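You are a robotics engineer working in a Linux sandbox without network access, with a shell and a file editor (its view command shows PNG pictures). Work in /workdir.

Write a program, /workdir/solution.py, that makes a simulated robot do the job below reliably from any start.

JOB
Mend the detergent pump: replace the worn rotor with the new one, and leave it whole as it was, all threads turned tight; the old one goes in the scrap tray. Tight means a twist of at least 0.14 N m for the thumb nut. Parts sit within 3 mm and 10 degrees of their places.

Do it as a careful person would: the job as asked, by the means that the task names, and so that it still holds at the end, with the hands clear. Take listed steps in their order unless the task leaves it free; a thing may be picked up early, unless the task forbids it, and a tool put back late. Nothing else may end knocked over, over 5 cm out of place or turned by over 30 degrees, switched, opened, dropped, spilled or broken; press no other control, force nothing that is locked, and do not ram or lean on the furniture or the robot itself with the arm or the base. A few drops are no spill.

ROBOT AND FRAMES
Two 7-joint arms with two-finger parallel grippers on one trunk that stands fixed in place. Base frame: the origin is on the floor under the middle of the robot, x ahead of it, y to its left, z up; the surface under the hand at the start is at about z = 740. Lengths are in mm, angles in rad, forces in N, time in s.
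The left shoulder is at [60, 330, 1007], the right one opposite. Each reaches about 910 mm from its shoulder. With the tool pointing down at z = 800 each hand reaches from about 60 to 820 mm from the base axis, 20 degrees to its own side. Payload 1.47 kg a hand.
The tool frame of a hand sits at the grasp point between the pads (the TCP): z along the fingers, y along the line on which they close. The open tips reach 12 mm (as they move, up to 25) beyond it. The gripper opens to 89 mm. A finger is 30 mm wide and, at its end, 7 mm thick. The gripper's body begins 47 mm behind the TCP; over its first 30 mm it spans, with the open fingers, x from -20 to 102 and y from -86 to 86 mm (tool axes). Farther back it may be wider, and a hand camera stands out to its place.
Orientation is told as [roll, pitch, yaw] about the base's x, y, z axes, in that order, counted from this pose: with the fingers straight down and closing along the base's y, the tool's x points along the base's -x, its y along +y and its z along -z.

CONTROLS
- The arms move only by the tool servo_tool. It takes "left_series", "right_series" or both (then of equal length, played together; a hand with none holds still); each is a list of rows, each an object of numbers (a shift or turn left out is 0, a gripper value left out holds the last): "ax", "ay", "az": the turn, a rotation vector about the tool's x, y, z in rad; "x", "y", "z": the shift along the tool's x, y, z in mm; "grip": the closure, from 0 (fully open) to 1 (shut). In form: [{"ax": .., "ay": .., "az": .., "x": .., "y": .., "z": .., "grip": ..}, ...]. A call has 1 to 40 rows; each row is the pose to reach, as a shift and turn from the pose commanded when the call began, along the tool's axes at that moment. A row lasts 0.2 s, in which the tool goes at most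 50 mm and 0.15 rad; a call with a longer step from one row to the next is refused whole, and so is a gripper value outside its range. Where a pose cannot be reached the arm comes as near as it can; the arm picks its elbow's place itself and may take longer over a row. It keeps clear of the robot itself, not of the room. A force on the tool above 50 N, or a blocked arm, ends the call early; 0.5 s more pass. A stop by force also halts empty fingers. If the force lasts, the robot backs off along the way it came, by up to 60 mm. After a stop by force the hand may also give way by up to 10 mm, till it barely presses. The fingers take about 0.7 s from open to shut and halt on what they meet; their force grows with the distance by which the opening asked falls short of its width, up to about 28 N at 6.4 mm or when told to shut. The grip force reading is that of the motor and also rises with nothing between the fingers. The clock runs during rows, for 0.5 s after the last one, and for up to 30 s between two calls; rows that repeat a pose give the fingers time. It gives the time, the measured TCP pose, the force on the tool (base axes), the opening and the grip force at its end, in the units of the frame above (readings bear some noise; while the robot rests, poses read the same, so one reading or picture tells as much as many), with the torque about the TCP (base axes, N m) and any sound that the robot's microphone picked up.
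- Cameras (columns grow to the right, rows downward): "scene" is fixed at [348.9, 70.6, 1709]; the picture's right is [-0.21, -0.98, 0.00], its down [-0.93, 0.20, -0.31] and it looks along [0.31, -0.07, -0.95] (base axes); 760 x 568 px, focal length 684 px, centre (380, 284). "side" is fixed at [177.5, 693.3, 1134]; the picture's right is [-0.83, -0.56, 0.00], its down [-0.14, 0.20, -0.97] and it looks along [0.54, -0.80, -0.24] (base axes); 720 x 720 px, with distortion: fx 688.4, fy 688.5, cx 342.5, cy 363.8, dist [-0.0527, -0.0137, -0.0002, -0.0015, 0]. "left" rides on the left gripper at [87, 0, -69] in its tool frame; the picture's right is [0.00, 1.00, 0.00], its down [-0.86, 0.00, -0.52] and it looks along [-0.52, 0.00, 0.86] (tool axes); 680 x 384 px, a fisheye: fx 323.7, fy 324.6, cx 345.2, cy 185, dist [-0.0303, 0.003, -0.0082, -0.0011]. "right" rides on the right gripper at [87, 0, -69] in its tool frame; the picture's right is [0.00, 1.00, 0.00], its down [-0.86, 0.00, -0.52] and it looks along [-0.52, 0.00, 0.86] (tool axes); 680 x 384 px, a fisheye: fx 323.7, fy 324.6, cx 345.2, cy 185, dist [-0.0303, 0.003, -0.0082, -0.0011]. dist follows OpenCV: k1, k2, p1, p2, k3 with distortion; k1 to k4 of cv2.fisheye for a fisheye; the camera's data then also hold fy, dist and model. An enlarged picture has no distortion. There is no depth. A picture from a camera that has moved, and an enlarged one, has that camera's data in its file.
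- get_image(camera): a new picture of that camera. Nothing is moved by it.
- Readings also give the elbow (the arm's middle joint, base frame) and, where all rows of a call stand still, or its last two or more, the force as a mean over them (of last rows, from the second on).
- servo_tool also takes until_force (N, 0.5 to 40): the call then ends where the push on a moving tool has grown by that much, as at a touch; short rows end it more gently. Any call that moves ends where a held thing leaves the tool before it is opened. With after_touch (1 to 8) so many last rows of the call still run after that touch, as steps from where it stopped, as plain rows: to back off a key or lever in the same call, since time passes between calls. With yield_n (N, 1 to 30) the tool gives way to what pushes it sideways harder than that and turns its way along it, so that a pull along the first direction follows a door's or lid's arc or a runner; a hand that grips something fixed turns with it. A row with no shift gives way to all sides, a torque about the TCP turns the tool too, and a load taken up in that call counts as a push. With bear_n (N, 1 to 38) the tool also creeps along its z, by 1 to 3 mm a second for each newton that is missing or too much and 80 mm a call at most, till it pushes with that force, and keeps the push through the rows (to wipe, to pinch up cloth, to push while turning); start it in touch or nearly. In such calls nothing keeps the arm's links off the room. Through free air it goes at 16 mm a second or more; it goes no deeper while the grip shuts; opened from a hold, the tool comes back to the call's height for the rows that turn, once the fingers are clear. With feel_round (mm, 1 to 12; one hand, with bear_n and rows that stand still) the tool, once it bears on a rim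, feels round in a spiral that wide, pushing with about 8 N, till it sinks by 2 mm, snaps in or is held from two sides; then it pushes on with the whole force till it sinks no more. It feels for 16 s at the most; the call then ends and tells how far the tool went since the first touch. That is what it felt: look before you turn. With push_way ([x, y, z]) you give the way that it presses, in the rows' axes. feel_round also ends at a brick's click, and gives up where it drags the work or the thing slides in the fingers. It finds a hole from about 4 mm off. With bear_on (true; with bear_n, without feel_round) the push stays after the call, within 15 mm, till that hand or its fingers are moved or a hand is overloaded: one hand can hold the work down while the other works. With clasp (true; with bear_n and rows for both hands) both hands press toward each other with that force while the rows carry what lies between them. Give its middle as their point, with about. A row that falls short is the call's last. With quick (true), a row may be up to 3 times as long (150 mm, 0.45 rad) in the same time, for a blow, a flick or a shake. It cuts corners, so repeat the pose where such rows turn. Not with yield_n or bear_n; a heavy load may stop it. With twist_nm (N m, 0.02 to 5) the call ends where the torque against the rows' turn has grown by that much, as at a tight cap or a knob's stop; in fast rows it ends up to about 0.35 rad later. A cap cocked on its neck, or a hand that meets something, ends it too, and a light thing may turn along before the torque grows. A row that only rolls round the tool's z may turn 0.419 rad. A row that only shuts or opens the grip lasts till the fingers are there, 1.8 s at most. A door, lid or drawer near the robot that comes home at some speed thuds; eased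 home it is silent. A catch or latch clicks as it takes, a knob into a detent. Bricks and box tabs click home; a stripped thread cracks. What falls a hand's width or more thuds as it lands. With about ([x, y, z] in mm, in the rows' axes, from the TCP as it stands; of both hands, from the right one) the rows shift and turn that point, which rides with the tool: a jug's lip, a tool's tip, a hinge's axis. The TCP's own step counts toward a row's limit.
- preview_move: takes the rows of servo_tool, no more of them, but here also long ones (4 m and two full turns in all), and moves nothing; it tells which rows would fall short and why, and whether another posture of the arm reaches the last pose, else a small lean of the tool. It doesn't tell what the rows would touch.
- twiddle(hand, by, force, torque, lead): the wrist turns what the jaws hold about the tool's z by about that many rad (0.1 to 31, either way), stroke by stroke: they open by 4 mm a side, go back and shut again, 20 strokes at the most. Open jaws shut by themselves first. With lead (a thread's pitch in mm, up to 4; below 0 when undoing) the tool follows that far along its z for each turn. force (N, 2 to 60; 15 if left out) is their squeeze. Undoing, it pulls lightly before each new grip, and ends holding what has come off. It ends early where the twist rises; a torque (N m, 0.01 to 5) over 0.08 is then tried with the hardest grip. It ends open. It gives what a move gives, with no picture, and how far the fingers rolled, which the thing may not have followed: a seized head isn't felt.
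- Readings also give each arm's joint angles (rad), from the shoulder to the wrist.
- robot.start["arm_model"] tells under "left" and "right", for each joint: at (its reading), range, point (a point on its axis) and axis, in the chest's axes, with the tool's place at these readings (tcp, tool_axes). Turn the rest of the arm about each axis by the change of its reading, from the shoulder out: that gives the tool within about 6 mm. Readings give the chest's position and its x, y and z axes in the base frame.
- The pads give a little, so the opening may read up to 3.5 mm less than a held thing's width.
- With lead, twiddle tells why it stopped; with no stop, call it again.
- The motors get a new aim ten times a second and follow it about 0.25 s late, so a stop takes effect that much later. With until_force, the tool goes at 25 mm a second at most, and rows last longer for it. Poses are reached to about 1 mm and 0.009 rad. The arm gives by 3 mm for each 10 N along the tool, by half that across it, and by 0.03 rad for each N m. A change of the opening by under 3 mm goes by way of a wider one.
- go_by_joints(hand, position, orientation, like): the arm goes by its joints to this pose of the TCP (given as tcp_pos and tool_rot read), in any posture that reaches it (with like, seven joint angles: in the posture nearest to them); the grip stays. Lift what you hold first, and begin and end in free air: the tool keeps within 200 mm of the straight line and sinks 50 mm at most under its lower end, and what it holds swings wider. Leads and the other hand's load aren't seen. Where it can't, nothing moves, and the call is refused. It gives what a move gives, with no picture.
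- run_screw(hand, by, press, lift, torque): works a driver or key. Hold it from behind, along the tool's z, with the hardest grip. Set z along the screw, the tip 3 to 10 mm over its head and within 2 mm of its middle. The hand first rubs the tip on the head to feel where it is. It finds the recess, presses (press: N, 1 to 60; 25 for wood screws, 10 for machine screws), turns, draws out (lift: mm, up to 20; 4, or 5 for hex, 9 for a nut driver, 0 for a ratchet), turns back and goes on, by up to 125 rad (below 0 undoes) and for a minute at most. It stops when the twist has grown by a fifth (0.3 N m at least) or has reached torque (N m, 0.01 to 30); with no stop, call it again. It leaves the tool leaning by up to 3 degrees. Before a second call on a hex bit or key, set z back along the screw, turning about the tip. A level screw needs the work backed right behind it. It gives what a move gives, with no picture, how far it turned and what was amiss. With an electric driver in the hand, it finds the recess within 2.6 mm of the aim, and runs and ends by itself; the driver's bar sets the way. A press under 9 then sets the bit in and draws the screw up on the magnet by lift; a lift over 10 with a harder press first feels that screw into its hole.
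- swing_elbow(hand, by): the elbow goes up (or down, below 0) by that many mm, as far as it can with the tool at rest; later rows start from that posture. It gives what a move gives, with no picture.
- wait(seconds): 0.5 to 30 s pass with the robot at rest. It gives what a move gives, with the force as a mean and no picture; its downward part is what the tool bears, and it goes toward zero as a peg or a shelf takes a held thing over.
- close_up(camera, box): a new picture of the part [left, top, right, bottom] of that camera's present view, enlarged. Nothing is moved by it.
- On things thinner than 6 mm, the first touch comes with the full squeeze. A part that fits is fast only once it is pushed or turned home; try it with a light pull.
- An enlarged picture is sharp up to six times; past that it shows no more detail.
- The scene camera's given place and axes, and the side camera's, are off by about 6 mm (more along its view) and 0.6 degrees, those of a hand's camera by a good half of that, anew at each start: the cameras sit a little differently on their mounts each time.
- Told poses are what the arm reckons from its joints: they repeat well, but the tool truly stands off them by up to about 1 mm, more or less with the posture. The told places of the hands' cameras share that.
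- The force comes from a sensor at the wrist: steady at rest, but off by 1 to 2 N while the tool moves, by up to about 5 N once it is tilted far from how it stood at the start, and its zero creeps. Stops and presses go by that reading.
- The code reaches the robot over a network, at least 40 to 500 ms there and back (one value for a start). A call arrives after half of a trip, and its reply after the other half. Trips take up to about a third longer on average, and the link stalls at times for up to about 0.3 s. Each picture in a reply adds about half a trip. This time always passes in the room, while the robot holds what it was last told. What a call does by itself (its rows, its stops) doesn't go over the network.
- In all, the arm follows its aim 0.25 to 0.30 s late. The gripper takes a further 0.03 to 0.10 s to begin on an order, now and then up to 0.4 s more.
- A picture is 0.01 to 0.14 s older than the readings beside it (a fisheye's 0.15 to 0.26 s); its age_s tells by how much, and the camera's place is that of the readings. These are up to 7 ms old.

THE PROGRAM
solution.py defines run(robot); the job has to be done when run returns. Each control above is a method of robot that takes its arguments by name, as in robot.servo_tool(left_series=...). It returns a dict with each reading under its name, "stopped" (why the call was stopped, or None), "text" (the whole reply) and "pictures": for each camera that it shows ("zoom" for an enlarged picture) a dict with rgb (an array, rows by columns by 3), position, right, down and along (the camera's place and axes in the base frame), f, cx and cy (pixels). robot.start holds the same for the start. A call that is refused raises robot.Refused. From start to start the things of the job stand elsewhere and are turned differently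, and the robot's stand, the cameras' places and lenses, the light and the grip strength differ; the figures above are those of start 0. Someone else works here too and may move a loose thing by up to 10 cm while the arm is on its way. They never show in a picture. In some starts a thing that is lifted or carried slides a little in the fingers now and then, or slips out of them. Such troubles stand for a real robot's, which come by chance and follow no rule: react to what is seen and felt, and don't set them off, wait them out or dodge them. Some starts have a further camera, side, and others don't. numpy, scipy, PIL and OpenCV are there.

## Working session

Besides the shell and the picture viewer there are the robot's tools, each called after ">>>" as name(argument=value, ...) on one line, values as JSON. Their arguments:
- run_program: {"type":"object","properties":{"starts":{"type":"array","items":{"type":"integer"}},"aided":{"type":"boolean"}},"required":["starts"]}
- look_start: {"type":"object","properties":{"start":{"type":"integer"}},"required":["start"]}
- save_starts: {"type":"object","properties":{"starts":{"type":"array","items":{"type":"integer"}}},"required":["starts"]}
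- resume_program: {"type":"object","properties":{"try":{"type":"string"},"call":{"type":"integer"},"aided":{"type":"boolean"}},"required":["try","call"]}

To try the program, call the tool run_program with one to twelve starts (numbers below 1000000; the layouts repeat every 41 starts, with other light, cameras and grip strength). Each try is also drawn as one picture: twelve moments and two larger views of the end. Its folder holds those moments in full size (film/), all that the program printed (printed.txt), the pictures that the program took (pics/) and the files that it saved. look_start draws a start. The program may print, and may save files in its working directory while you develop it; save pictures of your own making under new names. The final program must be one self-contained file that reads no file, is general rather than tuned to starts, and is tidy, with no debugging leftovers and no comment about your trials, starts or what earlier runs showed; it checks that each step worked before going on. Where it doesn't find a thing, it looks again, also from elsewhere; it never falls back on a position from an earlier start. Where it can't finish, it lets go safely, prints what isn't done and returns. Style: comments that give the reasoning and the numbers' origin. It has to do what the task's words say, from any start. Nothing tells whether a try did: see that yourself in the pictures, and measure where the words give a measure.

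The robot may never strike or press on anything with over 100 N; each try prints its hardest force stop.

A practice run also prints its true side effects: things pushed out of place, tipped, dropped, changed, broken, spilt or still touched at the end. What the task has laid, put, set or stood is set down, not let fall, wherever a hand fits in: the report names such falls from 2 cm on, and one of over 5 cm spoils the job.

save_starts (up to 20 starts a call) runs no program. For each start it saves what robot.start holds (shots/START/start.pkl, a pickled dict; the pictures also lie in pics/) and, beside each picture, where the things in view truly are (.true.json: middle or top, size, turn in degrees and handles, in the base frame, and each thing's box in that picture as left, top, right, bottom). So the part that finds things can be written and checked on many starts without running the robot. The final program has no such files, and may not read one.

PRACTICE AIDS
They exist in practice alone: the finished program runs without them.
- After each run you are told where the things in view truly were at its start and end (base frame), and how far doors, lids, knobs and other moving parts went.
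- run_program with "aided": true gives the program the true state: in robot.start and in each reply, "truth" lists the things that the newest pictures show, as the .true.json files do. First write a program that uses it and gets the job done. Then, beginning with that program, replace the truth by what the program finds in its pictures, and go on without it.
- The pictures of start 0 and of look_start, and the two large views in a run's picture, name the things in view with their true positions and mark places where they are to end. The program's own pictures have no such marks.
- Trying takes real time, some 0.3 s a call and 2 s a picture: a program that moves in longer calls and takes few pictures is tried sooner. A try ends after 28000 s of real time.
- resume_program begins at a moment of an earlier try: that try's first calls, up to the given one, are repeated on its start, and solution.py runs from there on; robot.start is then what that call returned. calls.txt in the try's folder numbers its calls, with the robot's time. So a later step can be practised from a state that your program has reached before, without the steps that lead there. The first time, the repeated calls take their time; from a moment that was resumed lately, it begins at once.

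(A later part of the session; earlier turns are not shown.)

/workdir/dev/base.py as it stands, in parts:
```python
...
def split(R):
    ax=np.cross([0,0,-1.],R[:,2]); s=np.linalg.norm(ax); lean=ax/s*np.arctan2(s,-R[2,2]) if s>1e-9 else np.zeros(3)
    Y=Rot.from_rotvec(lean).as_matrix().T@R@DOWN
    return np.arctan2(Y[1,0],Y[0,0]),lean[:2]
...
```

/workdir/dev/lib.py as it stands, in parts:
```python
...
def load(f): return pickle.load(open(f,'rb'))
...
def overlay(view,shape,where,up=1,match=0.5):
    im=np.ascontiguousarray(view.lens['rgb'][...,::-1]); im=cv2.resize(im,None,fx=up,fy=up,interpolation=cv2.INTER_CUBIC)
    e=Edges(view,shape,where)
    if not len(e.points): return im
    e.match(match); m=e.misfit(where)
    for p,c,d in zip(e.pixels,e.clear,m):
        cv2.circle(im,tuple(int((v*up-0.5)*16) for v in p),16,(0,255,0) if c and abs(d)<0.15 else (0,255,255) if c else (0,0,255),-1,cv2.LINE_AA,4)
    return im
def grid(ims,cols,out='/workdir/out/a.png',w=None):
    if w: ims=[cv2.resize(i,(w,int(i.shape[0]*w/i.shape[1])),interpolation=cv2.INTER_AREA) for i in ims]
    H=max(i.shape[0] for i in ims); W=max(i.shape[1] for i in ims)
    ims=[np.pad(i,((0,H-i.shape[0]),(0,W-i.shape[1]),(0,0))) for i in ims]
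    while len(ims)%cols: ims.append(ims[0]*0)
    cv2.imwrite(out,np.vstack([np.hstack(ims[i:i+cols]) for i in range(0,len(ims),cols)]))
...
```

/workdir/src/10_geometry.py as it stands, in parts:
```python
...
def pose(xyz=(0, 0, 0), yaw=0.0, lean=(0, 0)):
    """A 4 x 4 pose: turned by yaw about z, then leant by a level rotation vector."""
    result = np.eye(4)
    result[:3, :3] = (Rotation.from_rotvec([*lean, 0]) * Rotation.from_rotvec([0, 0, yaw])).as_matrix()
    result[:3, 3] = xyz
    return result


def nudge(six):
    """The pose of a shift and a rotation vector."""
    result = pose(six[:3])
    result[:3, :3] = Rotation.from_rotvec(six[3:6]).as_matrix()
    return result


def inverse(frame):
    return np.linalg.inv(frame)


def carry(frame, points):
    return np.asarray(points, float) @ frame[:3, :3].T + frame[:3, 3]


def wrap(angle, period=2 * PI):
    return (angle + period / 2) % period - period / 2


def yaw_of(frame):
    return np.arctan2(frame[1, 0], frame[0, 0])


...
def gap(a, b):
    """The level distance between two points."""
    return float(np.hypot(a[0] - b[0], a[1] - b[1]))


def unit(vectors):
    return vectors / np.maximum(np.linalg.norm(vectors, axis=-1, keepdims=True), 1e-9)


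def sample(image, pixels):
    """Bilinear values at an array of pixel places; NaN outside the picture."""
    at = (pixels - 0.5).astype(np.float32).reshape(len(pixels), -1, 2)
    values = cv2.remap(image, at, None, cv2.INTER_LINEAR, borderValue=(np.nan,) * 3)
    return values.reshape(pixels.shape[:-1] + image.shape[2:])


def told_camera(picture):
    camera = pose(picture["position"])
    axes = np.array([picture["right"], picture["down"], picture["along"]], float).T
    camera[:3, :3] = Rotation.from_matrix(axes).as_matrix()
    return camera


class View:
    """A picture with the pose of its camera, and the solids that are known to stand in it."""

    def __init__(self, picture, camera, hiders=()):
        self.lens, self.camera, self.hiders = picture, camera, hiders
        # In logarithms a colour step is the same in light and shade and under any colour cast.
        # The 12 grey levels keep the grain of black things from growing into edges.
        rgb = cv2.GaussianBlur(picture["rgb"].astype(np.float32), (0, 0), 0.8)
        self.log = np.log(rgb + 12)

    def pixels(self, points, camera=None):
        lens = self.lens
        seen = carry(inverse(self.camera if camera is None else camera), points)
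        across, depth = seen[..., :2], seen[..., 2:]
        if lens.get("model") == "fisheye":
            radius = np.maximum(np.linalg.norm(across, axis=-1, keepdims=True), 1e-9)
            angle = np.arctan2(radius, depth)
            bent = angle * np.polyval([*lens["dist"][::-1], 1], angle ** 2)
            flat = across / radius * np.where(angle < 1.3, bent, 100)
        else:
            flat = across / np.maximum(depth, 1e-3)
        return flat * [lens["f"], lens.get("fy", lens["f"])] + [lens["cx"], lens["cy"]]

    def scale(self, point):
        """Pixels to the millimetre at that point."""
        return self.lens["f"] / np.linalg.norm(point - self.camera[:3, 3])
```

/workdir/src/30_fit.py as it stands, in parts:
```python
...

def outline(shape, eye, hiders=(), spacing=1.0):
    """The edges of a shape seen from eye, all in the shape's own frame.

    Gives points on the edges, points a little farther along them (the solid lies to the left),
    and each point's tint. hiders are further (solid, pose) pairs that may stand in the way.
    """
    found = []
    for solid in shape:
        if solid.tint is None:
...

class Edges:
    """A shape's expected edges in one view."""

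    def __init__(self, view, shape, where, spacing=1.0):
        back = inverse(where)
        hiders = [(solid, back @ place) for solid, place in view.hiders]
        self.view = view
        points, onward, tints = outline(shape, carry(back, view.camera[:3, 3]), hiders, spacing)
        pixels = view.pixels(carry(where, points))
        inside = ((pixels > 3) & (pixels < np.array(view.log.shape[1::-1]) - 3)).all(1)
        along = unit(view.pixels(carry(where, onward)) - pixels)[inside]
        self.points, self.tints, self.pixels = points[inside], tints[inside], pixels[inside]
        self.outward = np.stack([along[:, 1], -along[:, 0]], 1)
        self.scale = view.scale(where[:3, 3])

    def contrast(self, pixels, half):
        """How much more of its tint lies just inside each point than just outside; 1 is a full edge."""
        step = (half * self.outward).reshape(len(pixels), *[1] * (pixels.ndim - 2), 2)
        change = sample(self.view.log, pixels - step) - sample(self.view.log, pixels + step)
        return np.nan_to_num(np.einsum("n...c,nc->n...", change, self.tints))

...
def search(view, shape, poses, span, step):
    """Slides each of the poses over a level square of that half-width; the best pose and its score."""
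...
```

View /workdir/out/a.png

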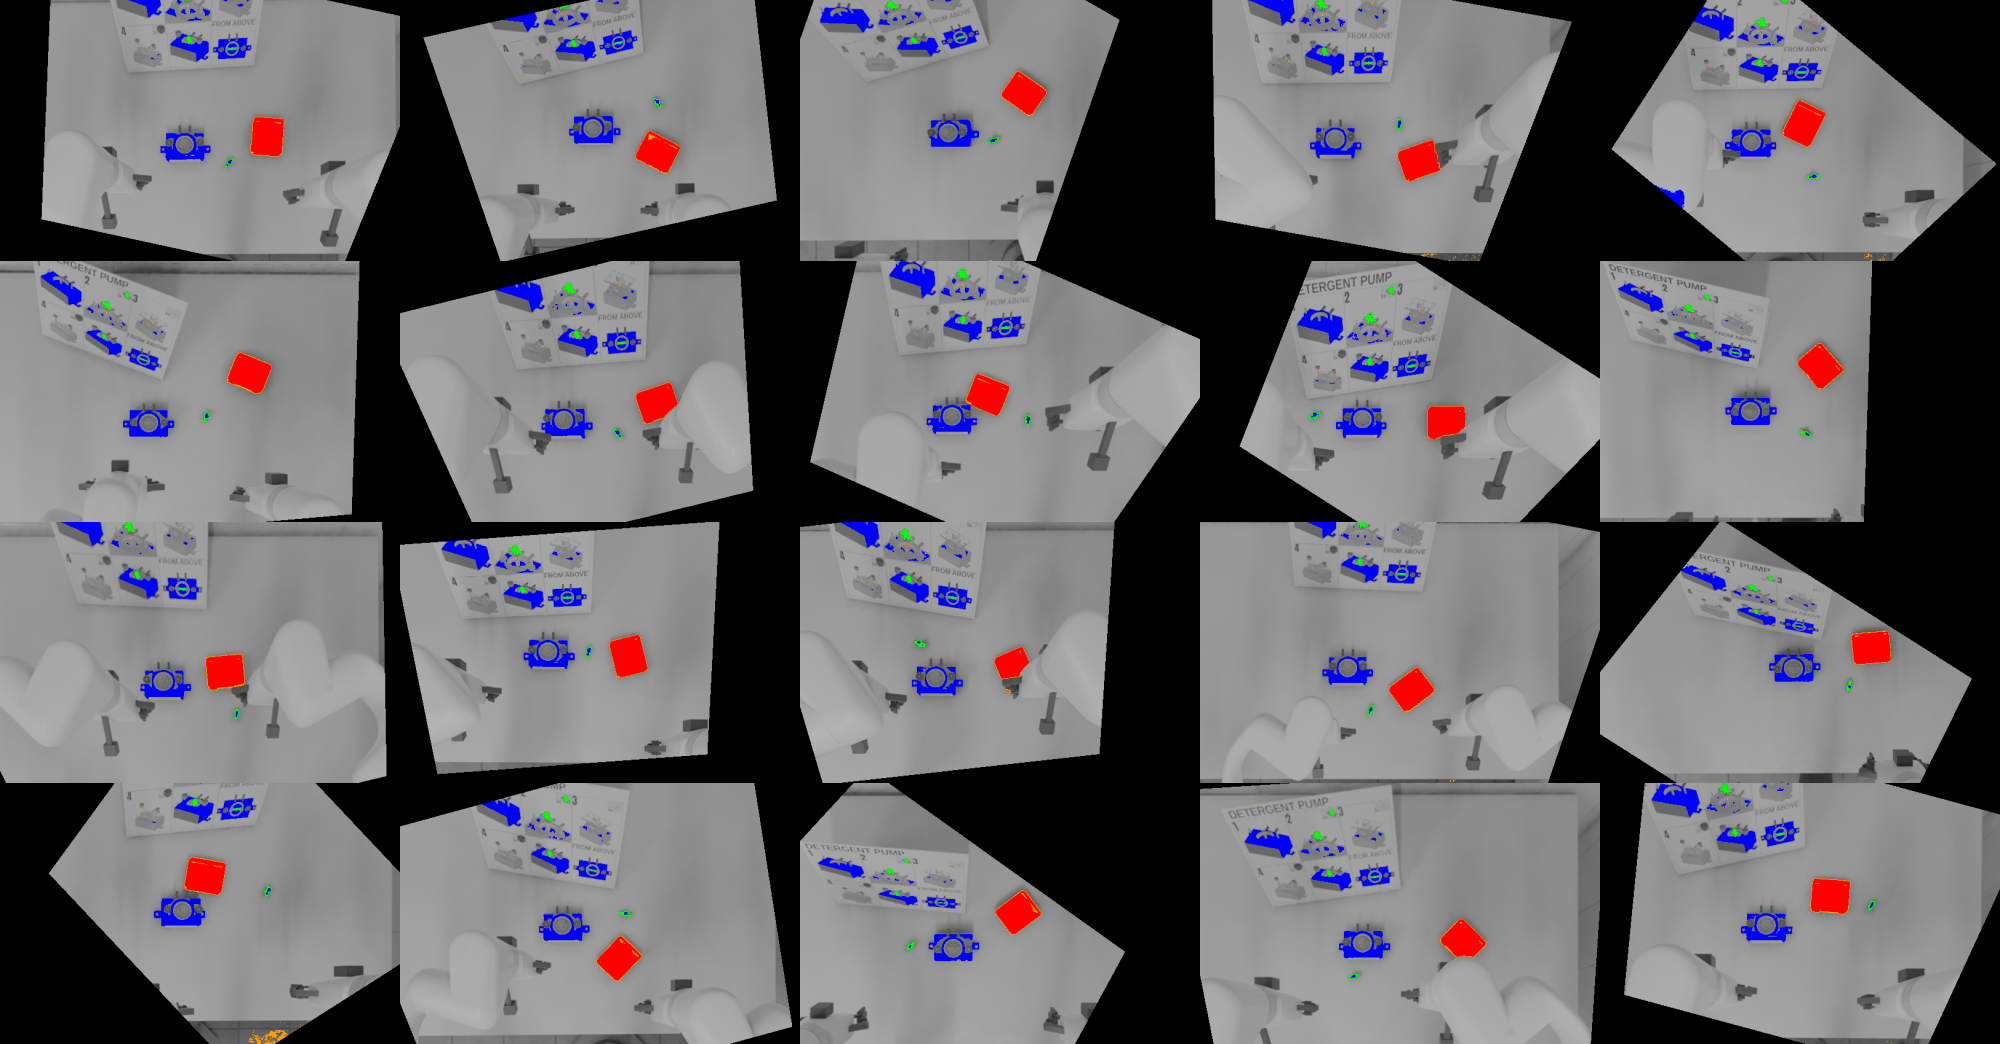

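```bash
cd /workdir && cat > src/20_shapes.py <<'E'


# ---------------------------------------------------------------- shapes

# A tint weighs the logarithms of red, green and blue so that the thing's usual edge counts about 1.
DARK = np.array([-1.0, -1.0, -1.0]) / 0.9
GREEN = np.array([-0.6, 1.0, -0.4]) / 0.25
RED = np.array([1.0, -0.6, -0.4]) / 0.3
WARM = np.array([1.0, 0.0, -1.0]) / 0.2
CLEAR = np.array([-1.3, -0.3, 0.9]) / 0.09      # the cover makes the table a little darker and bluer


class Solid:
    """A convex body. Without a tint it has no edges of its own and only stands in the way.

    Windows hide nothing; those that share one tint show only where they overlap, as the two ends
    of a hole do. With either, an edge counts whichever side of it has more of the tint.
    """

    def __init__(self, corners, tint=None, window=False, either=False):
        self.corners, self.tint, self.window, self.either = np.array(corners, float), tint, window, either
        self.planes = np.unique(ConvexHull(self.corners).equations.round(5), axis=0)

    def entry(self, starts, ways, margin=0.0):
        """How far along their ways some rays enter the body, grown by margin; inf where they miss."""
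        normals, offsets = self.planes[:, :3], self.planes[:, 3] - margin
        rate = ways @ normals.T
        rate = np.where(abs(rate) < 1e-9, 1e-9, rate)
        crossing = -(starts @ normals.T + offsets) / rate
        enters = np.where(rate < 0, crossing, 0).max(-1)
        leaves = np.where(rate > 0, crossing, np.inf).min(-1)
        return np.where(enters < leaves, enters, np.inf)


def lathe(profile, x=0.0, y=0.0):
    """The corners of a round body with these (radius, height) pairs."""
    turn = np.arange(32) * PI / 16
    return np.vstack([np.c_[x + r * np.cos(turn), y + r * np.sin(turn), np.full(32, z)] for r, z in profile])


def drum(radius, bottom, top, x=0.0, bevel=0.0):
    ends = [(radius - bevel, bottom), (radius - bevel, top)]
    return lathe(ends + ([(radius, bottom + bevel), (radius, top - bevel)] if bevel else []), x)


def disc(radius, height, x=0.0):
    return drum(radius, height, height + 0.02, x)


def block(xs, ys, zs, round_by=0.0):
    """The corners of a box, its edges rounded by that radius."""
    signs = np.stack(np.meshgrid(*[[-1, 1]] * 3), -1).reshape(-1, 1, 3)
    ways = unit(np.stack(np.meshgrid(*[[0.0, 1.0]] * 3), -1).reshape(-1, 3)[1:])
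    limits = np.array([xs, ys, zs], float)
    corners = limits.mean(1) + signs * (np.ptp(limits, axis=1) / 2 - round_by + round_by * ways)
    return np.unique(corners.reshape(-1, 3), axis=0)


def slab(half_x, half_y, height):
    return Solid(block((-half_x, half_x), (-half_y, half_y), (0, height)))


def lattice(solids, spacing):
    """Points that fill the boxes round these solids."""
    points = []
    for solid in solids:
        limits = zip(solid.corners.min(0), solid.corners.max(0))
        marks = [np.linspace(low, high, int((high - low) / spacing) + 2) for low, high in limits]
        points.append(np.stack(np.meshgrid(*marks), -1).reshape(-1, 3))
    return np.vstack(points)


# The sizes below were measured in enlarged pictures. Each thing's origin is under its middle.
# The pump's x runs through its studs, and these heights count from the table.
STUDS = (-48.0, 48.0)
STUD_TOP, SHAFT_TOP = 76.0, 60.0
ROTOR_SEAT, COVER_SEAT, NUT_SEAT = 46.0, 58.0, 62.0
NUT_FREE = 68.4          # where a nut rests on its stud before the thread takes it
KNOB_TOP = 80.0
PITCH = 1.0              # M6
TRAY_INSIDE, TRAY_FLOOR = (57.0, 47.0), 4.0


def nut_body(x=0.0, z=0.0):
    return Solid(lathe([(10.9, z + 5.9), (11.4, z + 6.9), (11.4, z + 15), (10.9, z + 16)], x), DARK)


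def rotor_shape(tint):
    """The hub and the cross arm, with a grey pin and a roller at each end."""
    shape = [Solid(drum(7.9, 0, 25.2, bevel=0.5), tint),
             Solid(block((-20.9, 20.9), (-4.9, 4.9), (9.5, 12.3), 1.0), tint)]
    for x in (-16.5, 16.5):
        shape += [Solid(drum(1.8, 12.3, 12.7, x), -tint), Solid(drum(7, 0.5, 9.5, x))]
    return shape


def cover_shape(either):
    """The clear plate, its knob and its two holes."""
    shape = [Solid(block((-60.2, 60.2), (-36.1, 36.1), (0.1, 3.8), 0.3), CLEAR.copy(), True, either),
             Solid(lathe([(15.1, 4), (15.1, 19.8), (14.5, 20.8)]), CLEAR.copy(), True, either)]
    for x in STUDS:
        hole = -CLEAR
        shape += [Solid(disc(3.85, z, x), hole, True, either) for z in (0, 4)]
    return shape


NUT = [nut_body(), Solid(drum(6, 0, 7), DARK), Solid(disc(3.4, 16.05), DARK.copy(), True)]
# The cream tube shows through the housing's rim. The body's glossy sides give no steady edge.
TUBE = [Solid(disc(28.1, 58), WARM, True), Solid(disc(28.2, 56.4), WARM, True)]
PUMP = TUBE + [nut_body(x, NUT_SEAT) for x in STUDS]
# Body, feet, head and hoses (on both sides, as the shape above looks the same half a turn on).
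PUMP_BULK = [slab(62, 42, 46), slab(84, 12, 10), slab(60, 37, KNOB_TOP), slab(22, 76, 58)]
TRAY = [Solid(block((-60, 60), (-50, 50), (0, 28), 3), RED)]
TRAY_BULK = [slab(60, 50, TRAY_FLOOR)] + [
    Solid(block(xs, ys, (0, 28))) for side in (-1, 1)
    for xs, ys in ((sorted([57 * side, 60 * side]), (-50, 50)), ((-60, 60), sorted([47 * side, 50 * side])))]
# The leaflet is an A3 sheet that leans back along its x; its origin is at its lower edge.
SHEET = np.array([[x, y, z] for y in (-210, 210) for x, z in ((0, 0), (134, 265))], float)
LEAFLET = [Solid(np.vstack([SHEET, SHEET + [1, 0, 0]]), DARK * 4, either=True)]
LEAFLET_BULK = [Solid(np.vstack([SHEET, [[195, -210, 0], [195, 210, 0]]]))]


def finger_reach(opening):
    """How far the tips reach beyond the TCP; measured by touching the table at these openings."""
    return float(np.interp(opening, [0, 16, 22, 40, 62, 88.8], [24.7, 25.6, 25.3, 24.4, 21.3, 12.5]))


def fingers(opening):
    """The fingers in the tool's frame: on each side a thin tip, a thicker shank and the links."""
    tip, half = finger_reach(opening), opening / 2 - 0.3
    pieces = [(15, 7.5, tip, tip - 17), (15, 13, tip - 17, tip - 60), (18, 45, tip - 42, tip - 75)]
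    return [Solid(block((-wide, wide), sorted([side * half, side * (half + thick)]), (back, front)))
            for side in (-1, 1) for wide, thick, front, back in pieces]


# The gripper's body as the task gives it, and the camera that stands out of it.
PALM = [Solid(block((-20, 45), (-86, 86), (-77, -47))), Solid(block((45, 112), (-30, 30), (-95, -47)))]
E
python - <<'E'
s=open('/workdir/src/30_fit.py').read()
a=s.index('def outline'); b=s.index('class Edges')
s=s[:a]+'''def outline(shape, eye, hiders, spacing):
    """The edges of a shape seen from eye, all in the shape's own frame.

    Gives points on the edges, points a little farther along them (the solid lies to the left),
    their tints, and whether either sign counts. hiders are (solid, pose) pairs in the way.
    """
    found = []
    for solid in shape:
        if solid.tint is None:
            continue
        rays = solid.corners - eye
        ahead = unit(rays.mean(0))
        side = unit(np.cross(ahead, [0.3, 0.9, 0.1]))
        flat = rays @ np.array([side, np.cross(ahead, side)]).T / (rays @ ahead)[:, None]
        rim = solid.corners[ConvexHull(flat).vertices]
        rim = np.vstack([rim, rim[:1]])
        run = np.r_[0, np.cumsum(np.linalg.norm(np.diff(rim, axis=0), axis=1))]
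        marks = np.arange(0.3, run[-1] - 0.3, np.clip(spacing, spacing * run[-1] / 200, run[-1] / 12))
        here, onward = (np.stack([np.interp(marks + on, run, rim[:, i]) for i in range(3)], 1) for on in (0, 0.2))
        keep = np.ones(len(here), bool)
        for other in shape:
            alike = other.tint is solid.tint
            if other is solid or (other.window and not alike):
                continue
            entry = other.entry(eye, here - eye)
            # Against its own colour an edge doesn't show, be the other solid before or behind it.
            keep &= np.isfinite(entry) == other.window if alike else entry > 0.999
        for other, where in hiders:
            back = inverse(where)
            keep &= np.isinf(other.entry(carry(back, eye), (here - eye) @ back[:3, :3].T))
        count = keep.sum()
        found.append((here[keep], onward[keep], np.tile(solid.tint, (count, 1)), np.full(count, solid.either)))
    return [np.concatenate(column) for column in zip(*found)]


'''+s[b:]
s=s.replace("points, onward, tints = outline","points, onward, tints, either = outline")
s=s.replace("self.points, self.tints, self.pixels = points[inside], tints[inside], pixels[inside]","self.points, self.pixels, self.tints, self.either = (a[inside] for a in (points, pixels, tints, either))")
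s=s.replace('''        return np.nan_to_num(np.einsum("n...c,nc->n...", change, self.tints))''','''        contrast = np.nan_to_num(np.einsum("n...c,nc->n...", change, self.tints))
        contrast[self.either] = abs(contrast[self.either])
        return contrast''')
open('/workdir/src/30_fit.py','w').write(s)
s=open('/workdir/src/10_geometry.py').read()
a=s.index('def told_camera')
s=s[:a]+'''def told_camera(picture):
    camera = pose(picture["position"])
    axes = np.array([picture["right"], picture["down"], picture["along"]], float).T
    camera[:3, :3] = Rotation.from_matrix(axes).as_matrix()
    return camera


def project(lens, camera, points):
    """Where points show in a picture. Enlarged pictures and the scene camera have no distortion."""
    seen = carry(inverse(camera), points)
    across, depth = seen[..., :2], seen[..., 2:]
    if lens.get("model") == "fisheye":
        radius = np.maximum(np.linalg.norm(across, axis=-1, keepdims=True), 1e-9)
        angle = np.arctan2(radius, depth)
        bent = angle * np.polyval([*lens["dist"][::-1], 1], angle ** 2)
        flat = across / radius * np.where(angle < 1.3, bent, 100)
    else:
        flat = across / np.maximum(depth, 1e-3)
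    return flat * [lens["f"], lens.get("fy", lens["f"])] + [lens["cx"], lens["cy"]]


def enlarge(robot, name, lens, camera, point, half):
    """An enlarged picture of about half millimetres each way round a point."""
    size = np.array(lens["rgb"].shape[1::-1])
    reach = min(lens["f"] * half / np.linalg.norm(point - camera[:3, 3]), size[1] / 2)
    middle = np.clip(project(lens, camera, point), reach, size - reach)
    box = [int(v) for v in np.r_[middle - reach, middle + reach]]
    return robot.close_up(camera=name, box=box)["pictures"]["zoom"]


class View:
    """A picture with the pose of its camera, and the solids that are known to stand in it."""

    def __init__(self, picture, camera, hiders=()):
        self.lens, self.camera, self.hiders = picture, camera, hiders
        # In logarithms a colour step is the same in light and shade and under any colour cast.
        # The 12 grey levels keep the grain of black things from growing into edges.
        self.log = np.log(cv2.GaussianBlur(picture["rgb"].astype(np.float32), (0, 0), 0.8) + 12)

    def pixels(self, points):
        return project(self.lens, self.camera, points)

    def scale(self, point):
        """Pixels to the millimetre at that point."""
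        return self.lens["f"] / np.linalg.norm(point - self.camera[:3, 3])
'''
open('/workdir/src/10_geometry.py','w').write(s)
E
cat > src/35_colour.py <<'E'


# ---------------------------------------------------------------- colour maps

MAP = np.stack(np.meshgrid(np.arange(200, 1100, 2.0), np.arange(-700, 700, 2.0), [0], indexing="ij"), -1)[:, :, 0]


class Colours:
    """A view laid flat on a level plane (2 mm cells), its colours told against the table's."""

    def __init__(self, view, level):
        log = sample(view.log, view.pixels(MAP + [0, 0, level]))
        # Most of what lies 350 to 850 mm ahead of the robot is bare table.
        ahead = log[75:325, 100:600].reshape(-1, 3)
        log = np.nan_to_num(log - np.nanmedian(ahead, axis=0), nan=9.0)
        red, green, blue = np.moveaxis(log, -1, 0)
        light, warmth, leaf = log.mean(-1), red - blue, green - 0.6 * red - 0.4 * blue
        ruby = red - 0.6 * green - 0.4 * blue
        # Each limit is about half of what the thing shows; the floor's tiles stay under 0.55 red.
        self.masks = {
            "red": ruby > 0.6,
            "green": leaf > 0.22,
            "blue": (warmth < -0.18) & (leaf < 0.2) & (light < -0.15),
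            "brown": (warmth > 0.3) & (green - blue > 0.17),
            "black": (light < -0.65) & (abs(warmth) < 0.25) & (leaf < 0.15),
            "bare": (abs(light) < 0.5) & (abs(warmth) < 0.15) & (abs(leaf) < 0.1),
        }

    def blobs(self, colour, least, most=np.inf, bridge=2):
        """The patches of a colour with an area (mm2) between these limits, each as its points."""
        mask = ndimage.binary_opening(self.masks[colour])
        labels, count = ndimage.label(ndimage.binary_dilation(mask, iterations=bridge))
        areas = 4 * np.bincount(labels[mask], minlength=count + 1)
        return [MAP[mask & (labels == i)] for i in np.flatnonzero((areas > least) & (areas < most))]


def turned(place, period, step, rests=(np.eye(4),)):
    """Poses at one place, in steps of yaw over a shape's period."""
    return [pose(place, yaw) @ rest for rest in rests for yaw in np.arange(0, max(period, step), step)]
E
cat > dev/t7.py <<'E'
exec(open('/workdir/dev/lib.py').read())
import json,time
ims=[]
for s in range(20):
    d=load(f'shots/{s}/start.pkl'); p=d['pictures']['scene']; v=View(p,told_camera(p)); t0=time.time()
    T={t['name']:t for f in glob.glob(f'shots/{s}/pics/*.true.json') for t in json.load(open(f))['things'] if 'centre' in t}
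    C=Colours(v,790); B=sorted(C.blobs('blue',900,bridge=4),key=lambda b:b[:,0].mean())
    res=[]
    for b in B[:4]:
        c=b.mean(0)+[0,0,740]; w,sc=search(v,PUMP,turned(c,PI,0.1),20,2); res.append((sc,w))
    k=int(np.argmax([r[0] for r in res])); w=res[k][1]
    prints=np.vstack([b for b in Colours(v,740).blobs('blue',900,bridge=4) if gap(b.mean(0),w[:3,3])>90])
    low=prints[prints[:,0]<prints[:,0].min()+150]; g=[low[:,0].min()-20,low[:,1].mean()+60,740]
    l,sc=search(v,LEAFLET,[pose(g,y) for y in np.arange(-0.6,0.61,0.025)],100,4)
    out='%d pump %s err %s %.0f | leaf %.2f %s %.0f'%(s,np.round([r[0] for r in res],2),(w[:2,3]-T['pump cover']['centre'][:2]).round(),np.degrees(yaw_of(w)),sc,(l[:2,3]-g[:2]).round(),np.degrees(yaw_of(l)))
    if 'leaflet' in T: L=T['leaflet']; y=np.radians(L['yaw']+90); out+=' err %s %.0f'%((l[:2,3]-(np.array(L['centre'][:2])-96*np.array([np.cos(y),np.sin(y)]))).round(),np.degrees(yaw_of(l)-y))
    print(out,[len(b)*4 for b in Colours(v,755).blobs('red',1000)],'%.1fs'%(time.time()-t0))
    ims.append(overlay(v,LEAFLET,l,match=4))
grid(ims,5,w=400)
E
python dev/t7.py
```

```text
0 pump [0.97 0.29 0.34 0.19] err [ -3. -13.] 92 | leaf 0.88 [-4.  4.] 3 [12060] 1.7s
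1 pump [0.97 0.26 0.34 0.22] err [1. 7.] 92 | leaf 1.00 [ -8. -72.] 14 [11700] 1.5s
2 pump [0.98 0.29 0.35 0.29] err [-9. -6.] 92 | leaf 0.73 [-52. -24.] 16 [11800] 1.7s
3 pump [0.91 0.28 0.18 0.25] err [ 9. -2.] 92 | leaf 1.00 [-8. 12.] 0 [12224] 1.7s
4 pump [0.93 0.35 0.3  0.16] err [ 6. -2.] 92 | leaf 0.95 [-8.  8.] 0 [12392] 1.5s
5 pump [0.95 0.28 0.44 0.18] err [-1.  5.] 92 | leaf 0.85 [60. 32.] -24 [12140] 1.8s
6 pump [0.99 0.29 0.29 0.17] err [-5. -2.] 92 | leaf 1.00 [-8.  0.] 4 [11744] 1.6s
7 pump [0.98 0.31 0.25 0.22] err [ 9. -4.] 92 | leaf 0.93 [-8.  8.] 4 [12068] 1.6s
8 pump [0.94 0.3  0.23 0.21] err [-4. 13.] 92 | leaf 0.91 [ 4. -4.] 9 [11220] 1.8s
9 pump [0.89 0.32 0.38 0.32] err [-10.  -1.] 92 | leaf 0.84 [56. -8.] -11 [12156] 1.8s
10 pump [0.98 0.4  0.3  0.35] err [-5.  2.] 92 | leaf 0.88 [-4.  0.] -1 [12084] 1.6s
11 pump [0.89 0.26 0.18 0.23] err [-5.  4.] 92 | leaf 1.00 [  0. -20.] 3 err [-2.  4.] -0 [12368] 1.6s
12 pump [0.95 0.27 0.18 0.29] err [ 6. -6.] 92 | leaf 0.89 [20. 12.] -10 [7588] 1.6s
13 pump [0.99 0.33 0.19 0.28] err [-10.   8.] 92 | leaf 0.95 [ 4. 12.] -3 [11792] 1.7s
14 pump [0.95 0.27 0.31 0.29] err [6. 7.] 92 | leaf 0.84 [ 40. -20.] -13 [11932] 1.8s
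15 pump [0.93 0.3  0.22] err [3. 3.] 92 | leaf 0.91 [-8. 24.] 6 [12648] 1.5s
16 pump [0.95 0.32 0.28 0.18] err [5. 6.] 92 | leaf 0.79 [28. 12.] -10 [11412] 1.8s
17 pump [0.86 0.26 0.34 0.34] err [ -4. -11.] 92 | leaf 0.79 [  20. -100.] -6 err [-2. -7.] -2 [11676] 1.9s
18 pump [0.97 0.28 0.32 0.34] err [-1.  5.] 92 | leaf 0.82 [-20. -64.] 6 [11080] 1.9s
19 pump [0.95 0.3  0.26 0.22] err [ 3. -3.] 92 | leaf 0.94 [-16. -32.] 13 [12684] 1.8s
```

View /workdir/out/a.png

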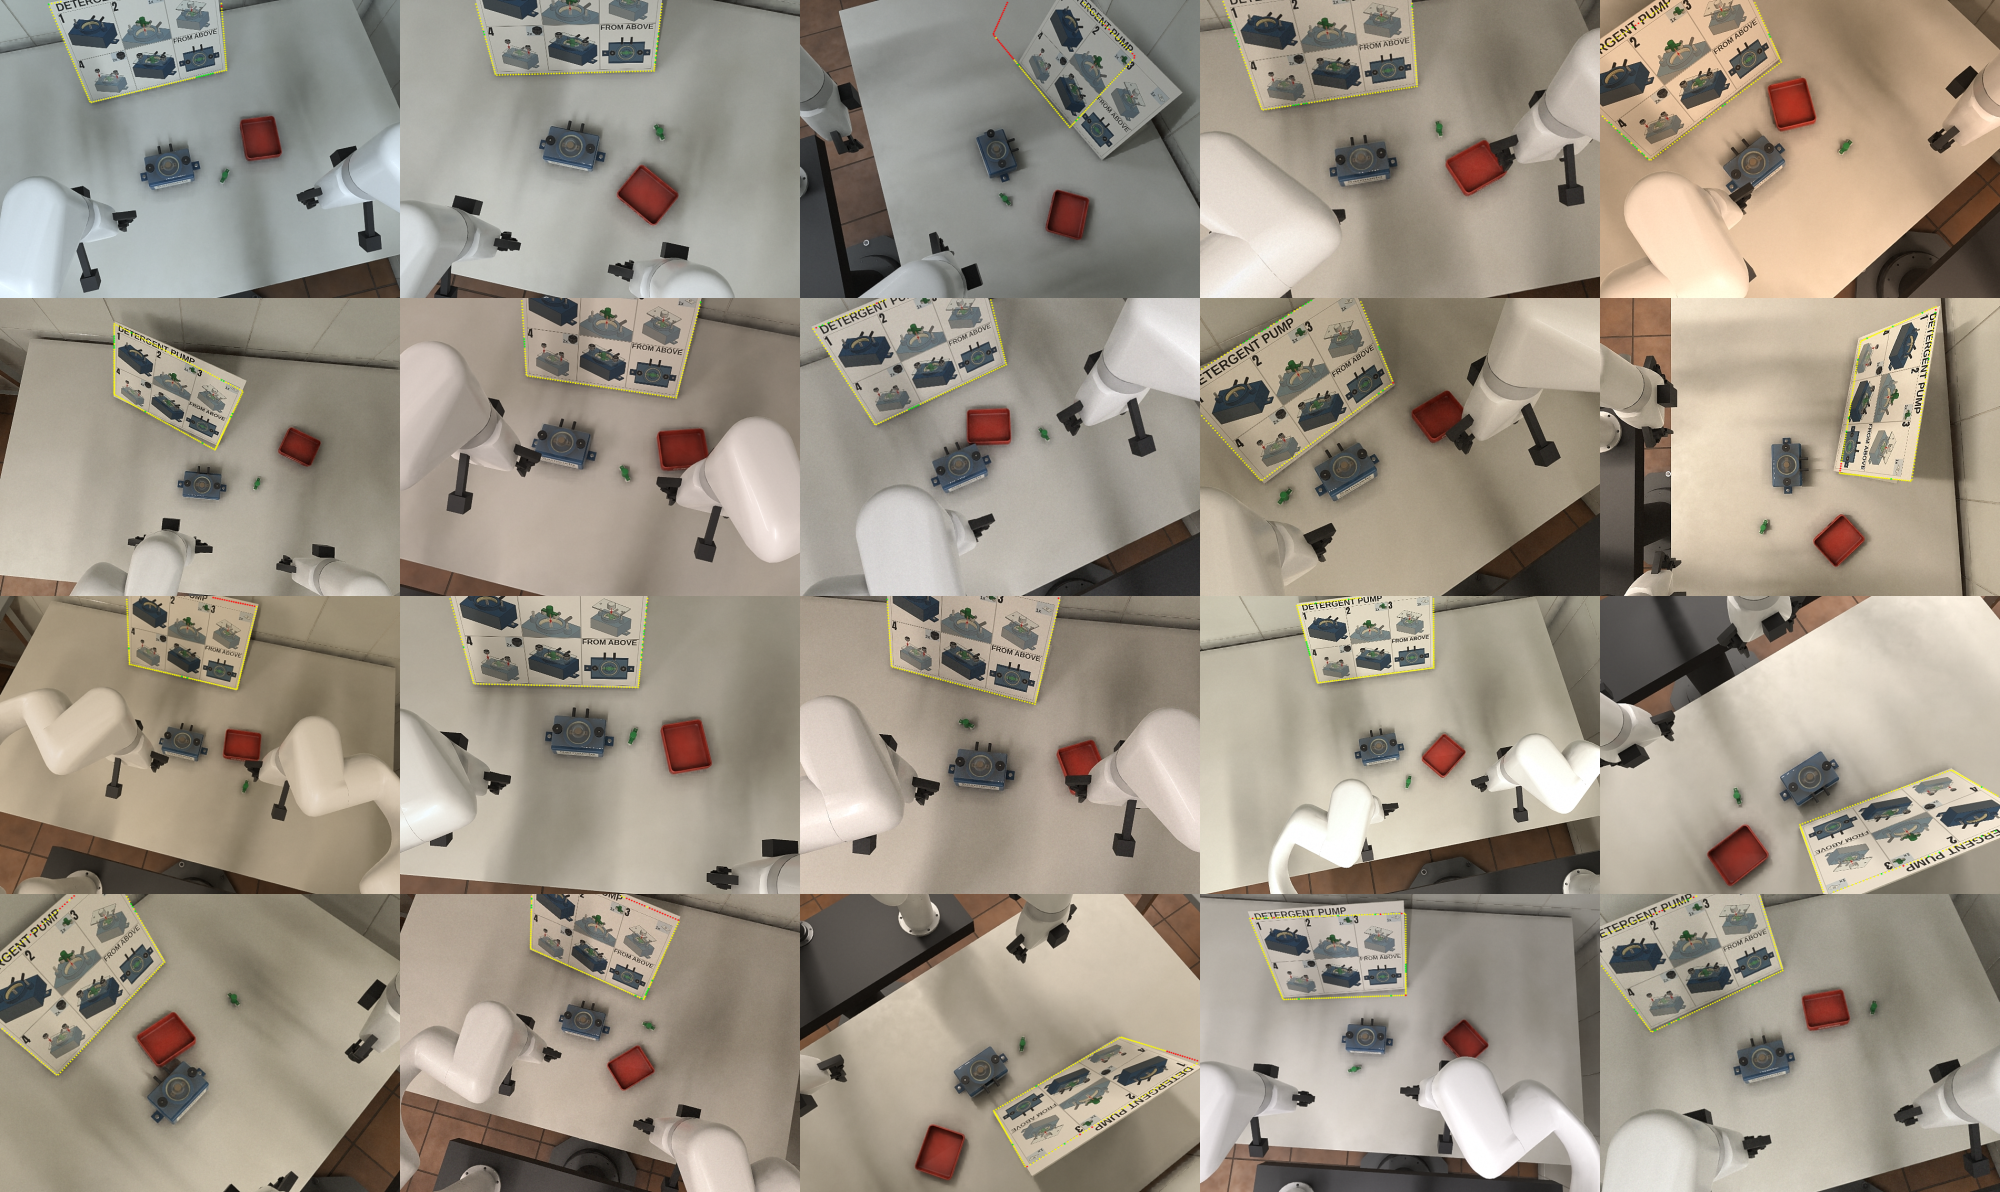

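```bash
cd /workdir && cat > src/40_hand.py <<'E'


# ---------------------------------------------------------------- the hands

DOWN = np.diag([-1.0, 1.0, -1.0, 1.0])      # the tool's axes with the fingers straight down
FULLY_OPEN = 88.8
WRIST_STOP = 2.8                             # the last joint ends at 3.05 rad either way


class Mishap(Exception):
    """A step went wrong in a way that a fresh look and another try may mend."""


class Stuck(Exception):
    """The job can't be finished."""


class Hand:
    """One arm with its gripper and camera.

    A stance is the tool's place, its yaw counted from the line from the shoulder, and its lean.
    The wrist can't turn through that line, so a way between two stances never winds it up.
    """

    def __init__(self, robot, side):
        self.robot, self.side, self.sign = robot, side, 1 if side == "left" else -1
        self.shoulder = np.array(robot.start["chest position"]) + [60, 330 * self.sign, 0]
        self.read(robot.start)
        self.aim = self.tool                 # the commanded pose, from which rows count
        self.lens = robot.start["pictures"][side]
        self.mount = inverse(self.tool) @ told_camera(self.lens)
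        self.calibrated = self.parked = False
        self.load = self.held = None         # the part in the fingers, and its pose in the tool's frame

    def read(self, reply):
        self.tool = pose(reply[self.side + "_tcp_pos"])
        self.tool[:3, :3] = Rotation.from_euler("xyz", reply[self.side + "_tool_rot"]).as_matrix()
        self.tool = self.tool @ DOWN
        self.opening = reply[self.side + "_gripper_width"]
        self.force, self.moment = (np.array(reply[self.side + key]) for key in ("_force", "_moment"))
        self.wrist = reply[self.side + "_joint angles"][6]

    def heading(self, point):
        return np.arctan2(point[1] - self.shoulder[1], point[0] - self.shoulder[0])

    def stance(self, tool):
        axis = np.cross([0, 0, -1.0], tool[:3, 2])
        lean = (unit(axis) * np.arctan2(np.linalg.norm(axis), -tool[2, 2]))[:2]
        yaw = yaw_of(inverse(pose(lean=lean)) @ tool @ DOWN)
        return np.r_[tool[:3, 3], (yaw - self.heading(tool[:3, 3])) % (2 * PI), lean]

    def tool_at(self, stance):
        return pose(stance[:3], self.heading(stance) + stance[3], stance[4:]) @ DOWN

    def reaches(self, tool):
        """Whether the arm gets there with a little to spare, by the lengths in its model.

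        The wrist's middle lies 247 mm behind the TCP and 76 mm to the side, and at most 649 mm from
        the shoulder.
        """
        back = tool[:3, 3] - 247 * tool[:3, 2] - self.shoulder
        along = back @ tool[:3, 2]
        stretch = np.hypot(along, np.linalg.norm(back - along * tool[:3, 2]) - 76)
        return 170 < stretch < 638 and abs(self.stance(tool)[3] - PI) < 2.55

    def send(self, rows, **options):
        """One call of servo_tool; tells why it stopped early, if it did."""
        rows = [{key: float(value) for key, value in row.items()} for row in rows]
        reply = self.robot.servo_tool(**{self.side + "_series": rows}, **options)
        self.read(reply)
        self.parked = False
        last = [rows[-1].get(key, 0) for key in ("x", "y", "z", "ax", "ay", "az")]
        self.aim = self.aim @ nudge(last)
        off = inverse(self.aim) @ self.tool
        off = np.r_[off[:3, 3], Rotation.from_matrix(off[:3, :3]).as_rotvec()]
        stopped = reply["stopped"]
        if not stopped and "bear_n" not in options and (np.linalg.norm(off[:3]) > 6 or np.linalg.norm(off[3:]) > 0.1):
            stopped = "the arm fell short"
        # After a stop the commanded pose is about the measured one. Else the reading, which scatters
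        # by half a millimetre, only trims what is believed.
        self.aim = self.tool if stopped or "bear_n" in options else self.aim @ nudge(0.3 * off)
        if self.load and self.opening < self.load.width - 6:
            lost, self.load = self.load, None
            lost.where, lost.seen = self.tool @ self.held, False
            raise Mishap(f"the {lost.name} slipped out of the fingers")
        return stopped

    def through(self, tools, opening=None, **options):
        """Takes the tool through these poses, a row for each, up to the first stop."""
        while tools:
            rows = []
            for tool in tools[:40]:
                step = inverse(self.aim) @ tool
                turn = Rotation.from_matrix(step[:3, :3]).as_rotvec()
                if np.linalg.norm(turn) > 2.9:
                    break
                rows.append(dict(zip(("x", "y", "z", "ax", "ay", "az"), np.r_[step[:3, 3], turn])))
                if opening is not None:
                    rows[-1]["grip"] = 1 - opening / FULLY_OPEN
            tools = tools[len(rows):]
            stopped = self.send(rows, **options)
            if stopped:
                return stopped
        return None

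    def follow(self, stances, opening=None):
        """Goes along a line of stances, easing in and out, and comes to rest for a sharp picture."""
        tools = [self.tool_at(stance) for stance in stances]
        pace = 24 if self.load else 40
        efforts = [0.0]
        for before, after in zip(tools, tools[1:]):
            step = inverse(before) @ after
            turn = Rotation.from_matrix(step[:3, :3]).magnitude()
            efforts.append(efforts[-1] + max(np.linalg.norm(step[:3, 3]) / pace, turn / 0.13, 1e-6))
        speeds = np.ones(int(efforts[-1]) + 3)
        speeds[[0, -1]] = 0.4
        marks = np.cumsum(speeds) / speeds.sum() * efforts[-1]
        rows = np.stack([np.interp(marks, efforts, column) for column in np.transpose(stances)], 1)
        stopped = self.through([self.tool_at(row) for row in [*rows, rows[-1]]], opening)
        if stopped:
            raise Mishap(f"the {self.side} arm was stopped: {stopped}")

    def line(self, tool, count=30):
        """Stances on the straight way to that pose."""
        start = self.stance(self.aim)
        # The wrist itself tells on which side of the shoulder's line the tool is wound.
        start[3] = PI + self.sign * self.wrist + wrap(start[3] - PI - self.sign * self.wrist)
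        return np.linspace(start, self.stance(tool), count)

    def move(self, tool, opening=None):
        self.follow(self.line(tool), opening)

    def rise(self, by, opening=None):
        self.follow(self.line(self.aim, 2)[0] + np.outer([0, 1], [0, 0, by, 0, 0, 0]), opening)

    def feel(self, shift, force, step=1.0):
        """Shifts (base axes) in short rows till the push grows by force; whether it touched.

        The arm stops 0.25 s late, so each millimetre of a row adds about 4 N to the touch.
        """
        count = int(np.ceil(np.linalg.norm(shift) / step))
        tools = [pose(np.array(shift) * (i + 1) / count) @ self.aim for i in range(count)]
        return bool(self.through(tools, until_force=force))

    def roll(self, by, first=(), last=(), **options):
        """Turns about the tool's z at the fastest pace allowed; above 0 is clockwise from above."""
        count = int(abs(by) / 0.415) + 1
        rows = [{"az": by * (i + 1) / count} for i in range(count)]
        return self.send([*first, *rows, *[{"az": by, **row} for row in last]], **options)

    def grip(self, opening):
        self.send([{"grip": 1 - opening / FULLY_OPEN}])

    def look(self, point=None, half=None, past_load=False):
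        """A view from the hand's camera: the whole, or enlarged round a point."""
        camera = self.tool @ self.mount
        if point is None:
            picture = self.robot.get_image(camera=self.side)["pictures"][self.side]
        else:
            picture = enlarge(self.robot, self.side, self.lens, camera, point, half)
        hiders = [(solid, self.tool) for solid in fingers(self.opening) + PALM[:1]]
        if past_load and self.load:
            hiders += [(solid, self.tool @ self.held) for solid in self.load.bulk]
        return View(picture, camera, hiders)

    def calibrate(self, sights, level):
        """Finds the camera's true mount from one upright thing, seen at several yaws.

        sights are (view, fitted pose) pairs. The told mount is off by some 3.5 mm and 0.006 rad,
        which makes the thing seem to circle as the wrist turns. Gives the thing's true pose.
        """
        marks = np.array([[40, 0, 60], [-40, 0, 60], [0, 25, 60], [0, -25, 60]]) * sights[0][2]
        first = sights[0][1]
        spread = np.array([30, 30, 0.1, 4, 4, 4, 0.006, 0.006, 0.006])

        def unpack(unknowns):
            values = unknowns * spread
            return pose([*(first[:2, 3] + values[:2]), level], yaw_of(first) + values[2]), nudge(values[3:])

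        def residuals(unknowns):
            where, error = unpack(unknowns)
            off = [(project(view.lens, view.camera @ error, carry(where, marks)) - view.pixels(carry(seen, marks)))
                   / view.scale(where[:3, 3]) for view, seen, _ in sights]
            return np.r_[np.ravel(off) / 0.3, unknowns]

        result = least_squares(residuals, np.zeros(9), loss="soft_l1")
        if 0.3 * np.median(abs(result.fun[:-9])) > 0.5:
            raise Mishap(f"the views of the {self.side} camera don't agree")
        where, error = unpack(result.x)
        self.mount, self.calibrated = self.mount @ error, True
        return where
E
python - <<'E'
s=open('/workdir/dev/t7.py').read()
s=s.replace("low[:,1].mean()+60,740]","low[:,1].mean()+40,740]").replace("0.61,0.025)],100,4)","0.61,0.03)],170,5)").replace("print(out,","print(out.split('|')[1],s,")
open('/workdir/dev/t7.py','w').write(s)
E
python dev/t7.py | cut -c1-70
```

```text
 leaf 0.93 [ 5. 25.] 3 0 [12060] 1.8s
 leaf 1.00 [ -5. -50.] 14 1 [11700] 1.6s
 leaf 0.89 [   0. -135.] 19 2 [11800] 1.9s
 leaf 1.00 [-15.  30.] 0 3 [12224] 1.9s
 leaf 0.92 [-10.  25.] 2 4 [12392] 1.9s
 leaf 0.87 [60. 50.] -24 5 [12140] 2.3s
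 leaf 0.99 [-15.  15.] 5 6 [11744] 1.9s
 leaf 0.95 [-5. 30.] 5 7 [12068] 1.9s
 leaf 0.91 [ 0. 10.] 10 8 [11220] 2.1s
 leaf 0.85 [40. 15.] -14 9 [12156] 2.3s
 leaf 0.87 [ 0. 15.] 0 10 [12084] 1.9s
 leaf 0.97 [0. 0.] 3 err [-2.  4.] 0 11 [12368] 1.8s
 leaf 0.88 [15. 25.] -7 12 [7588] 1.8s
 leaf 0.97 [ 0. 30.] -2 13 [11792] 1.9s
 leaf 0.80 [40.  0.] -12 14 [11932] 2.2s
 leaf 0.90 [-15.  45.] 5 15 [12648] 1.8s
 leaf 0.79 [25. 30.] -9 16 [11412] 2.0s
 leaf 0.85 [ 35. -85.] -3 err [ 13. -12.] 1 17 [11676] 2.0s
 leaf 0.85 [-15. -45.] 7 18 [11080] 2.0s
 leaf 0.98 [-20. -15.] 12 19 [12684] 1.8s
```

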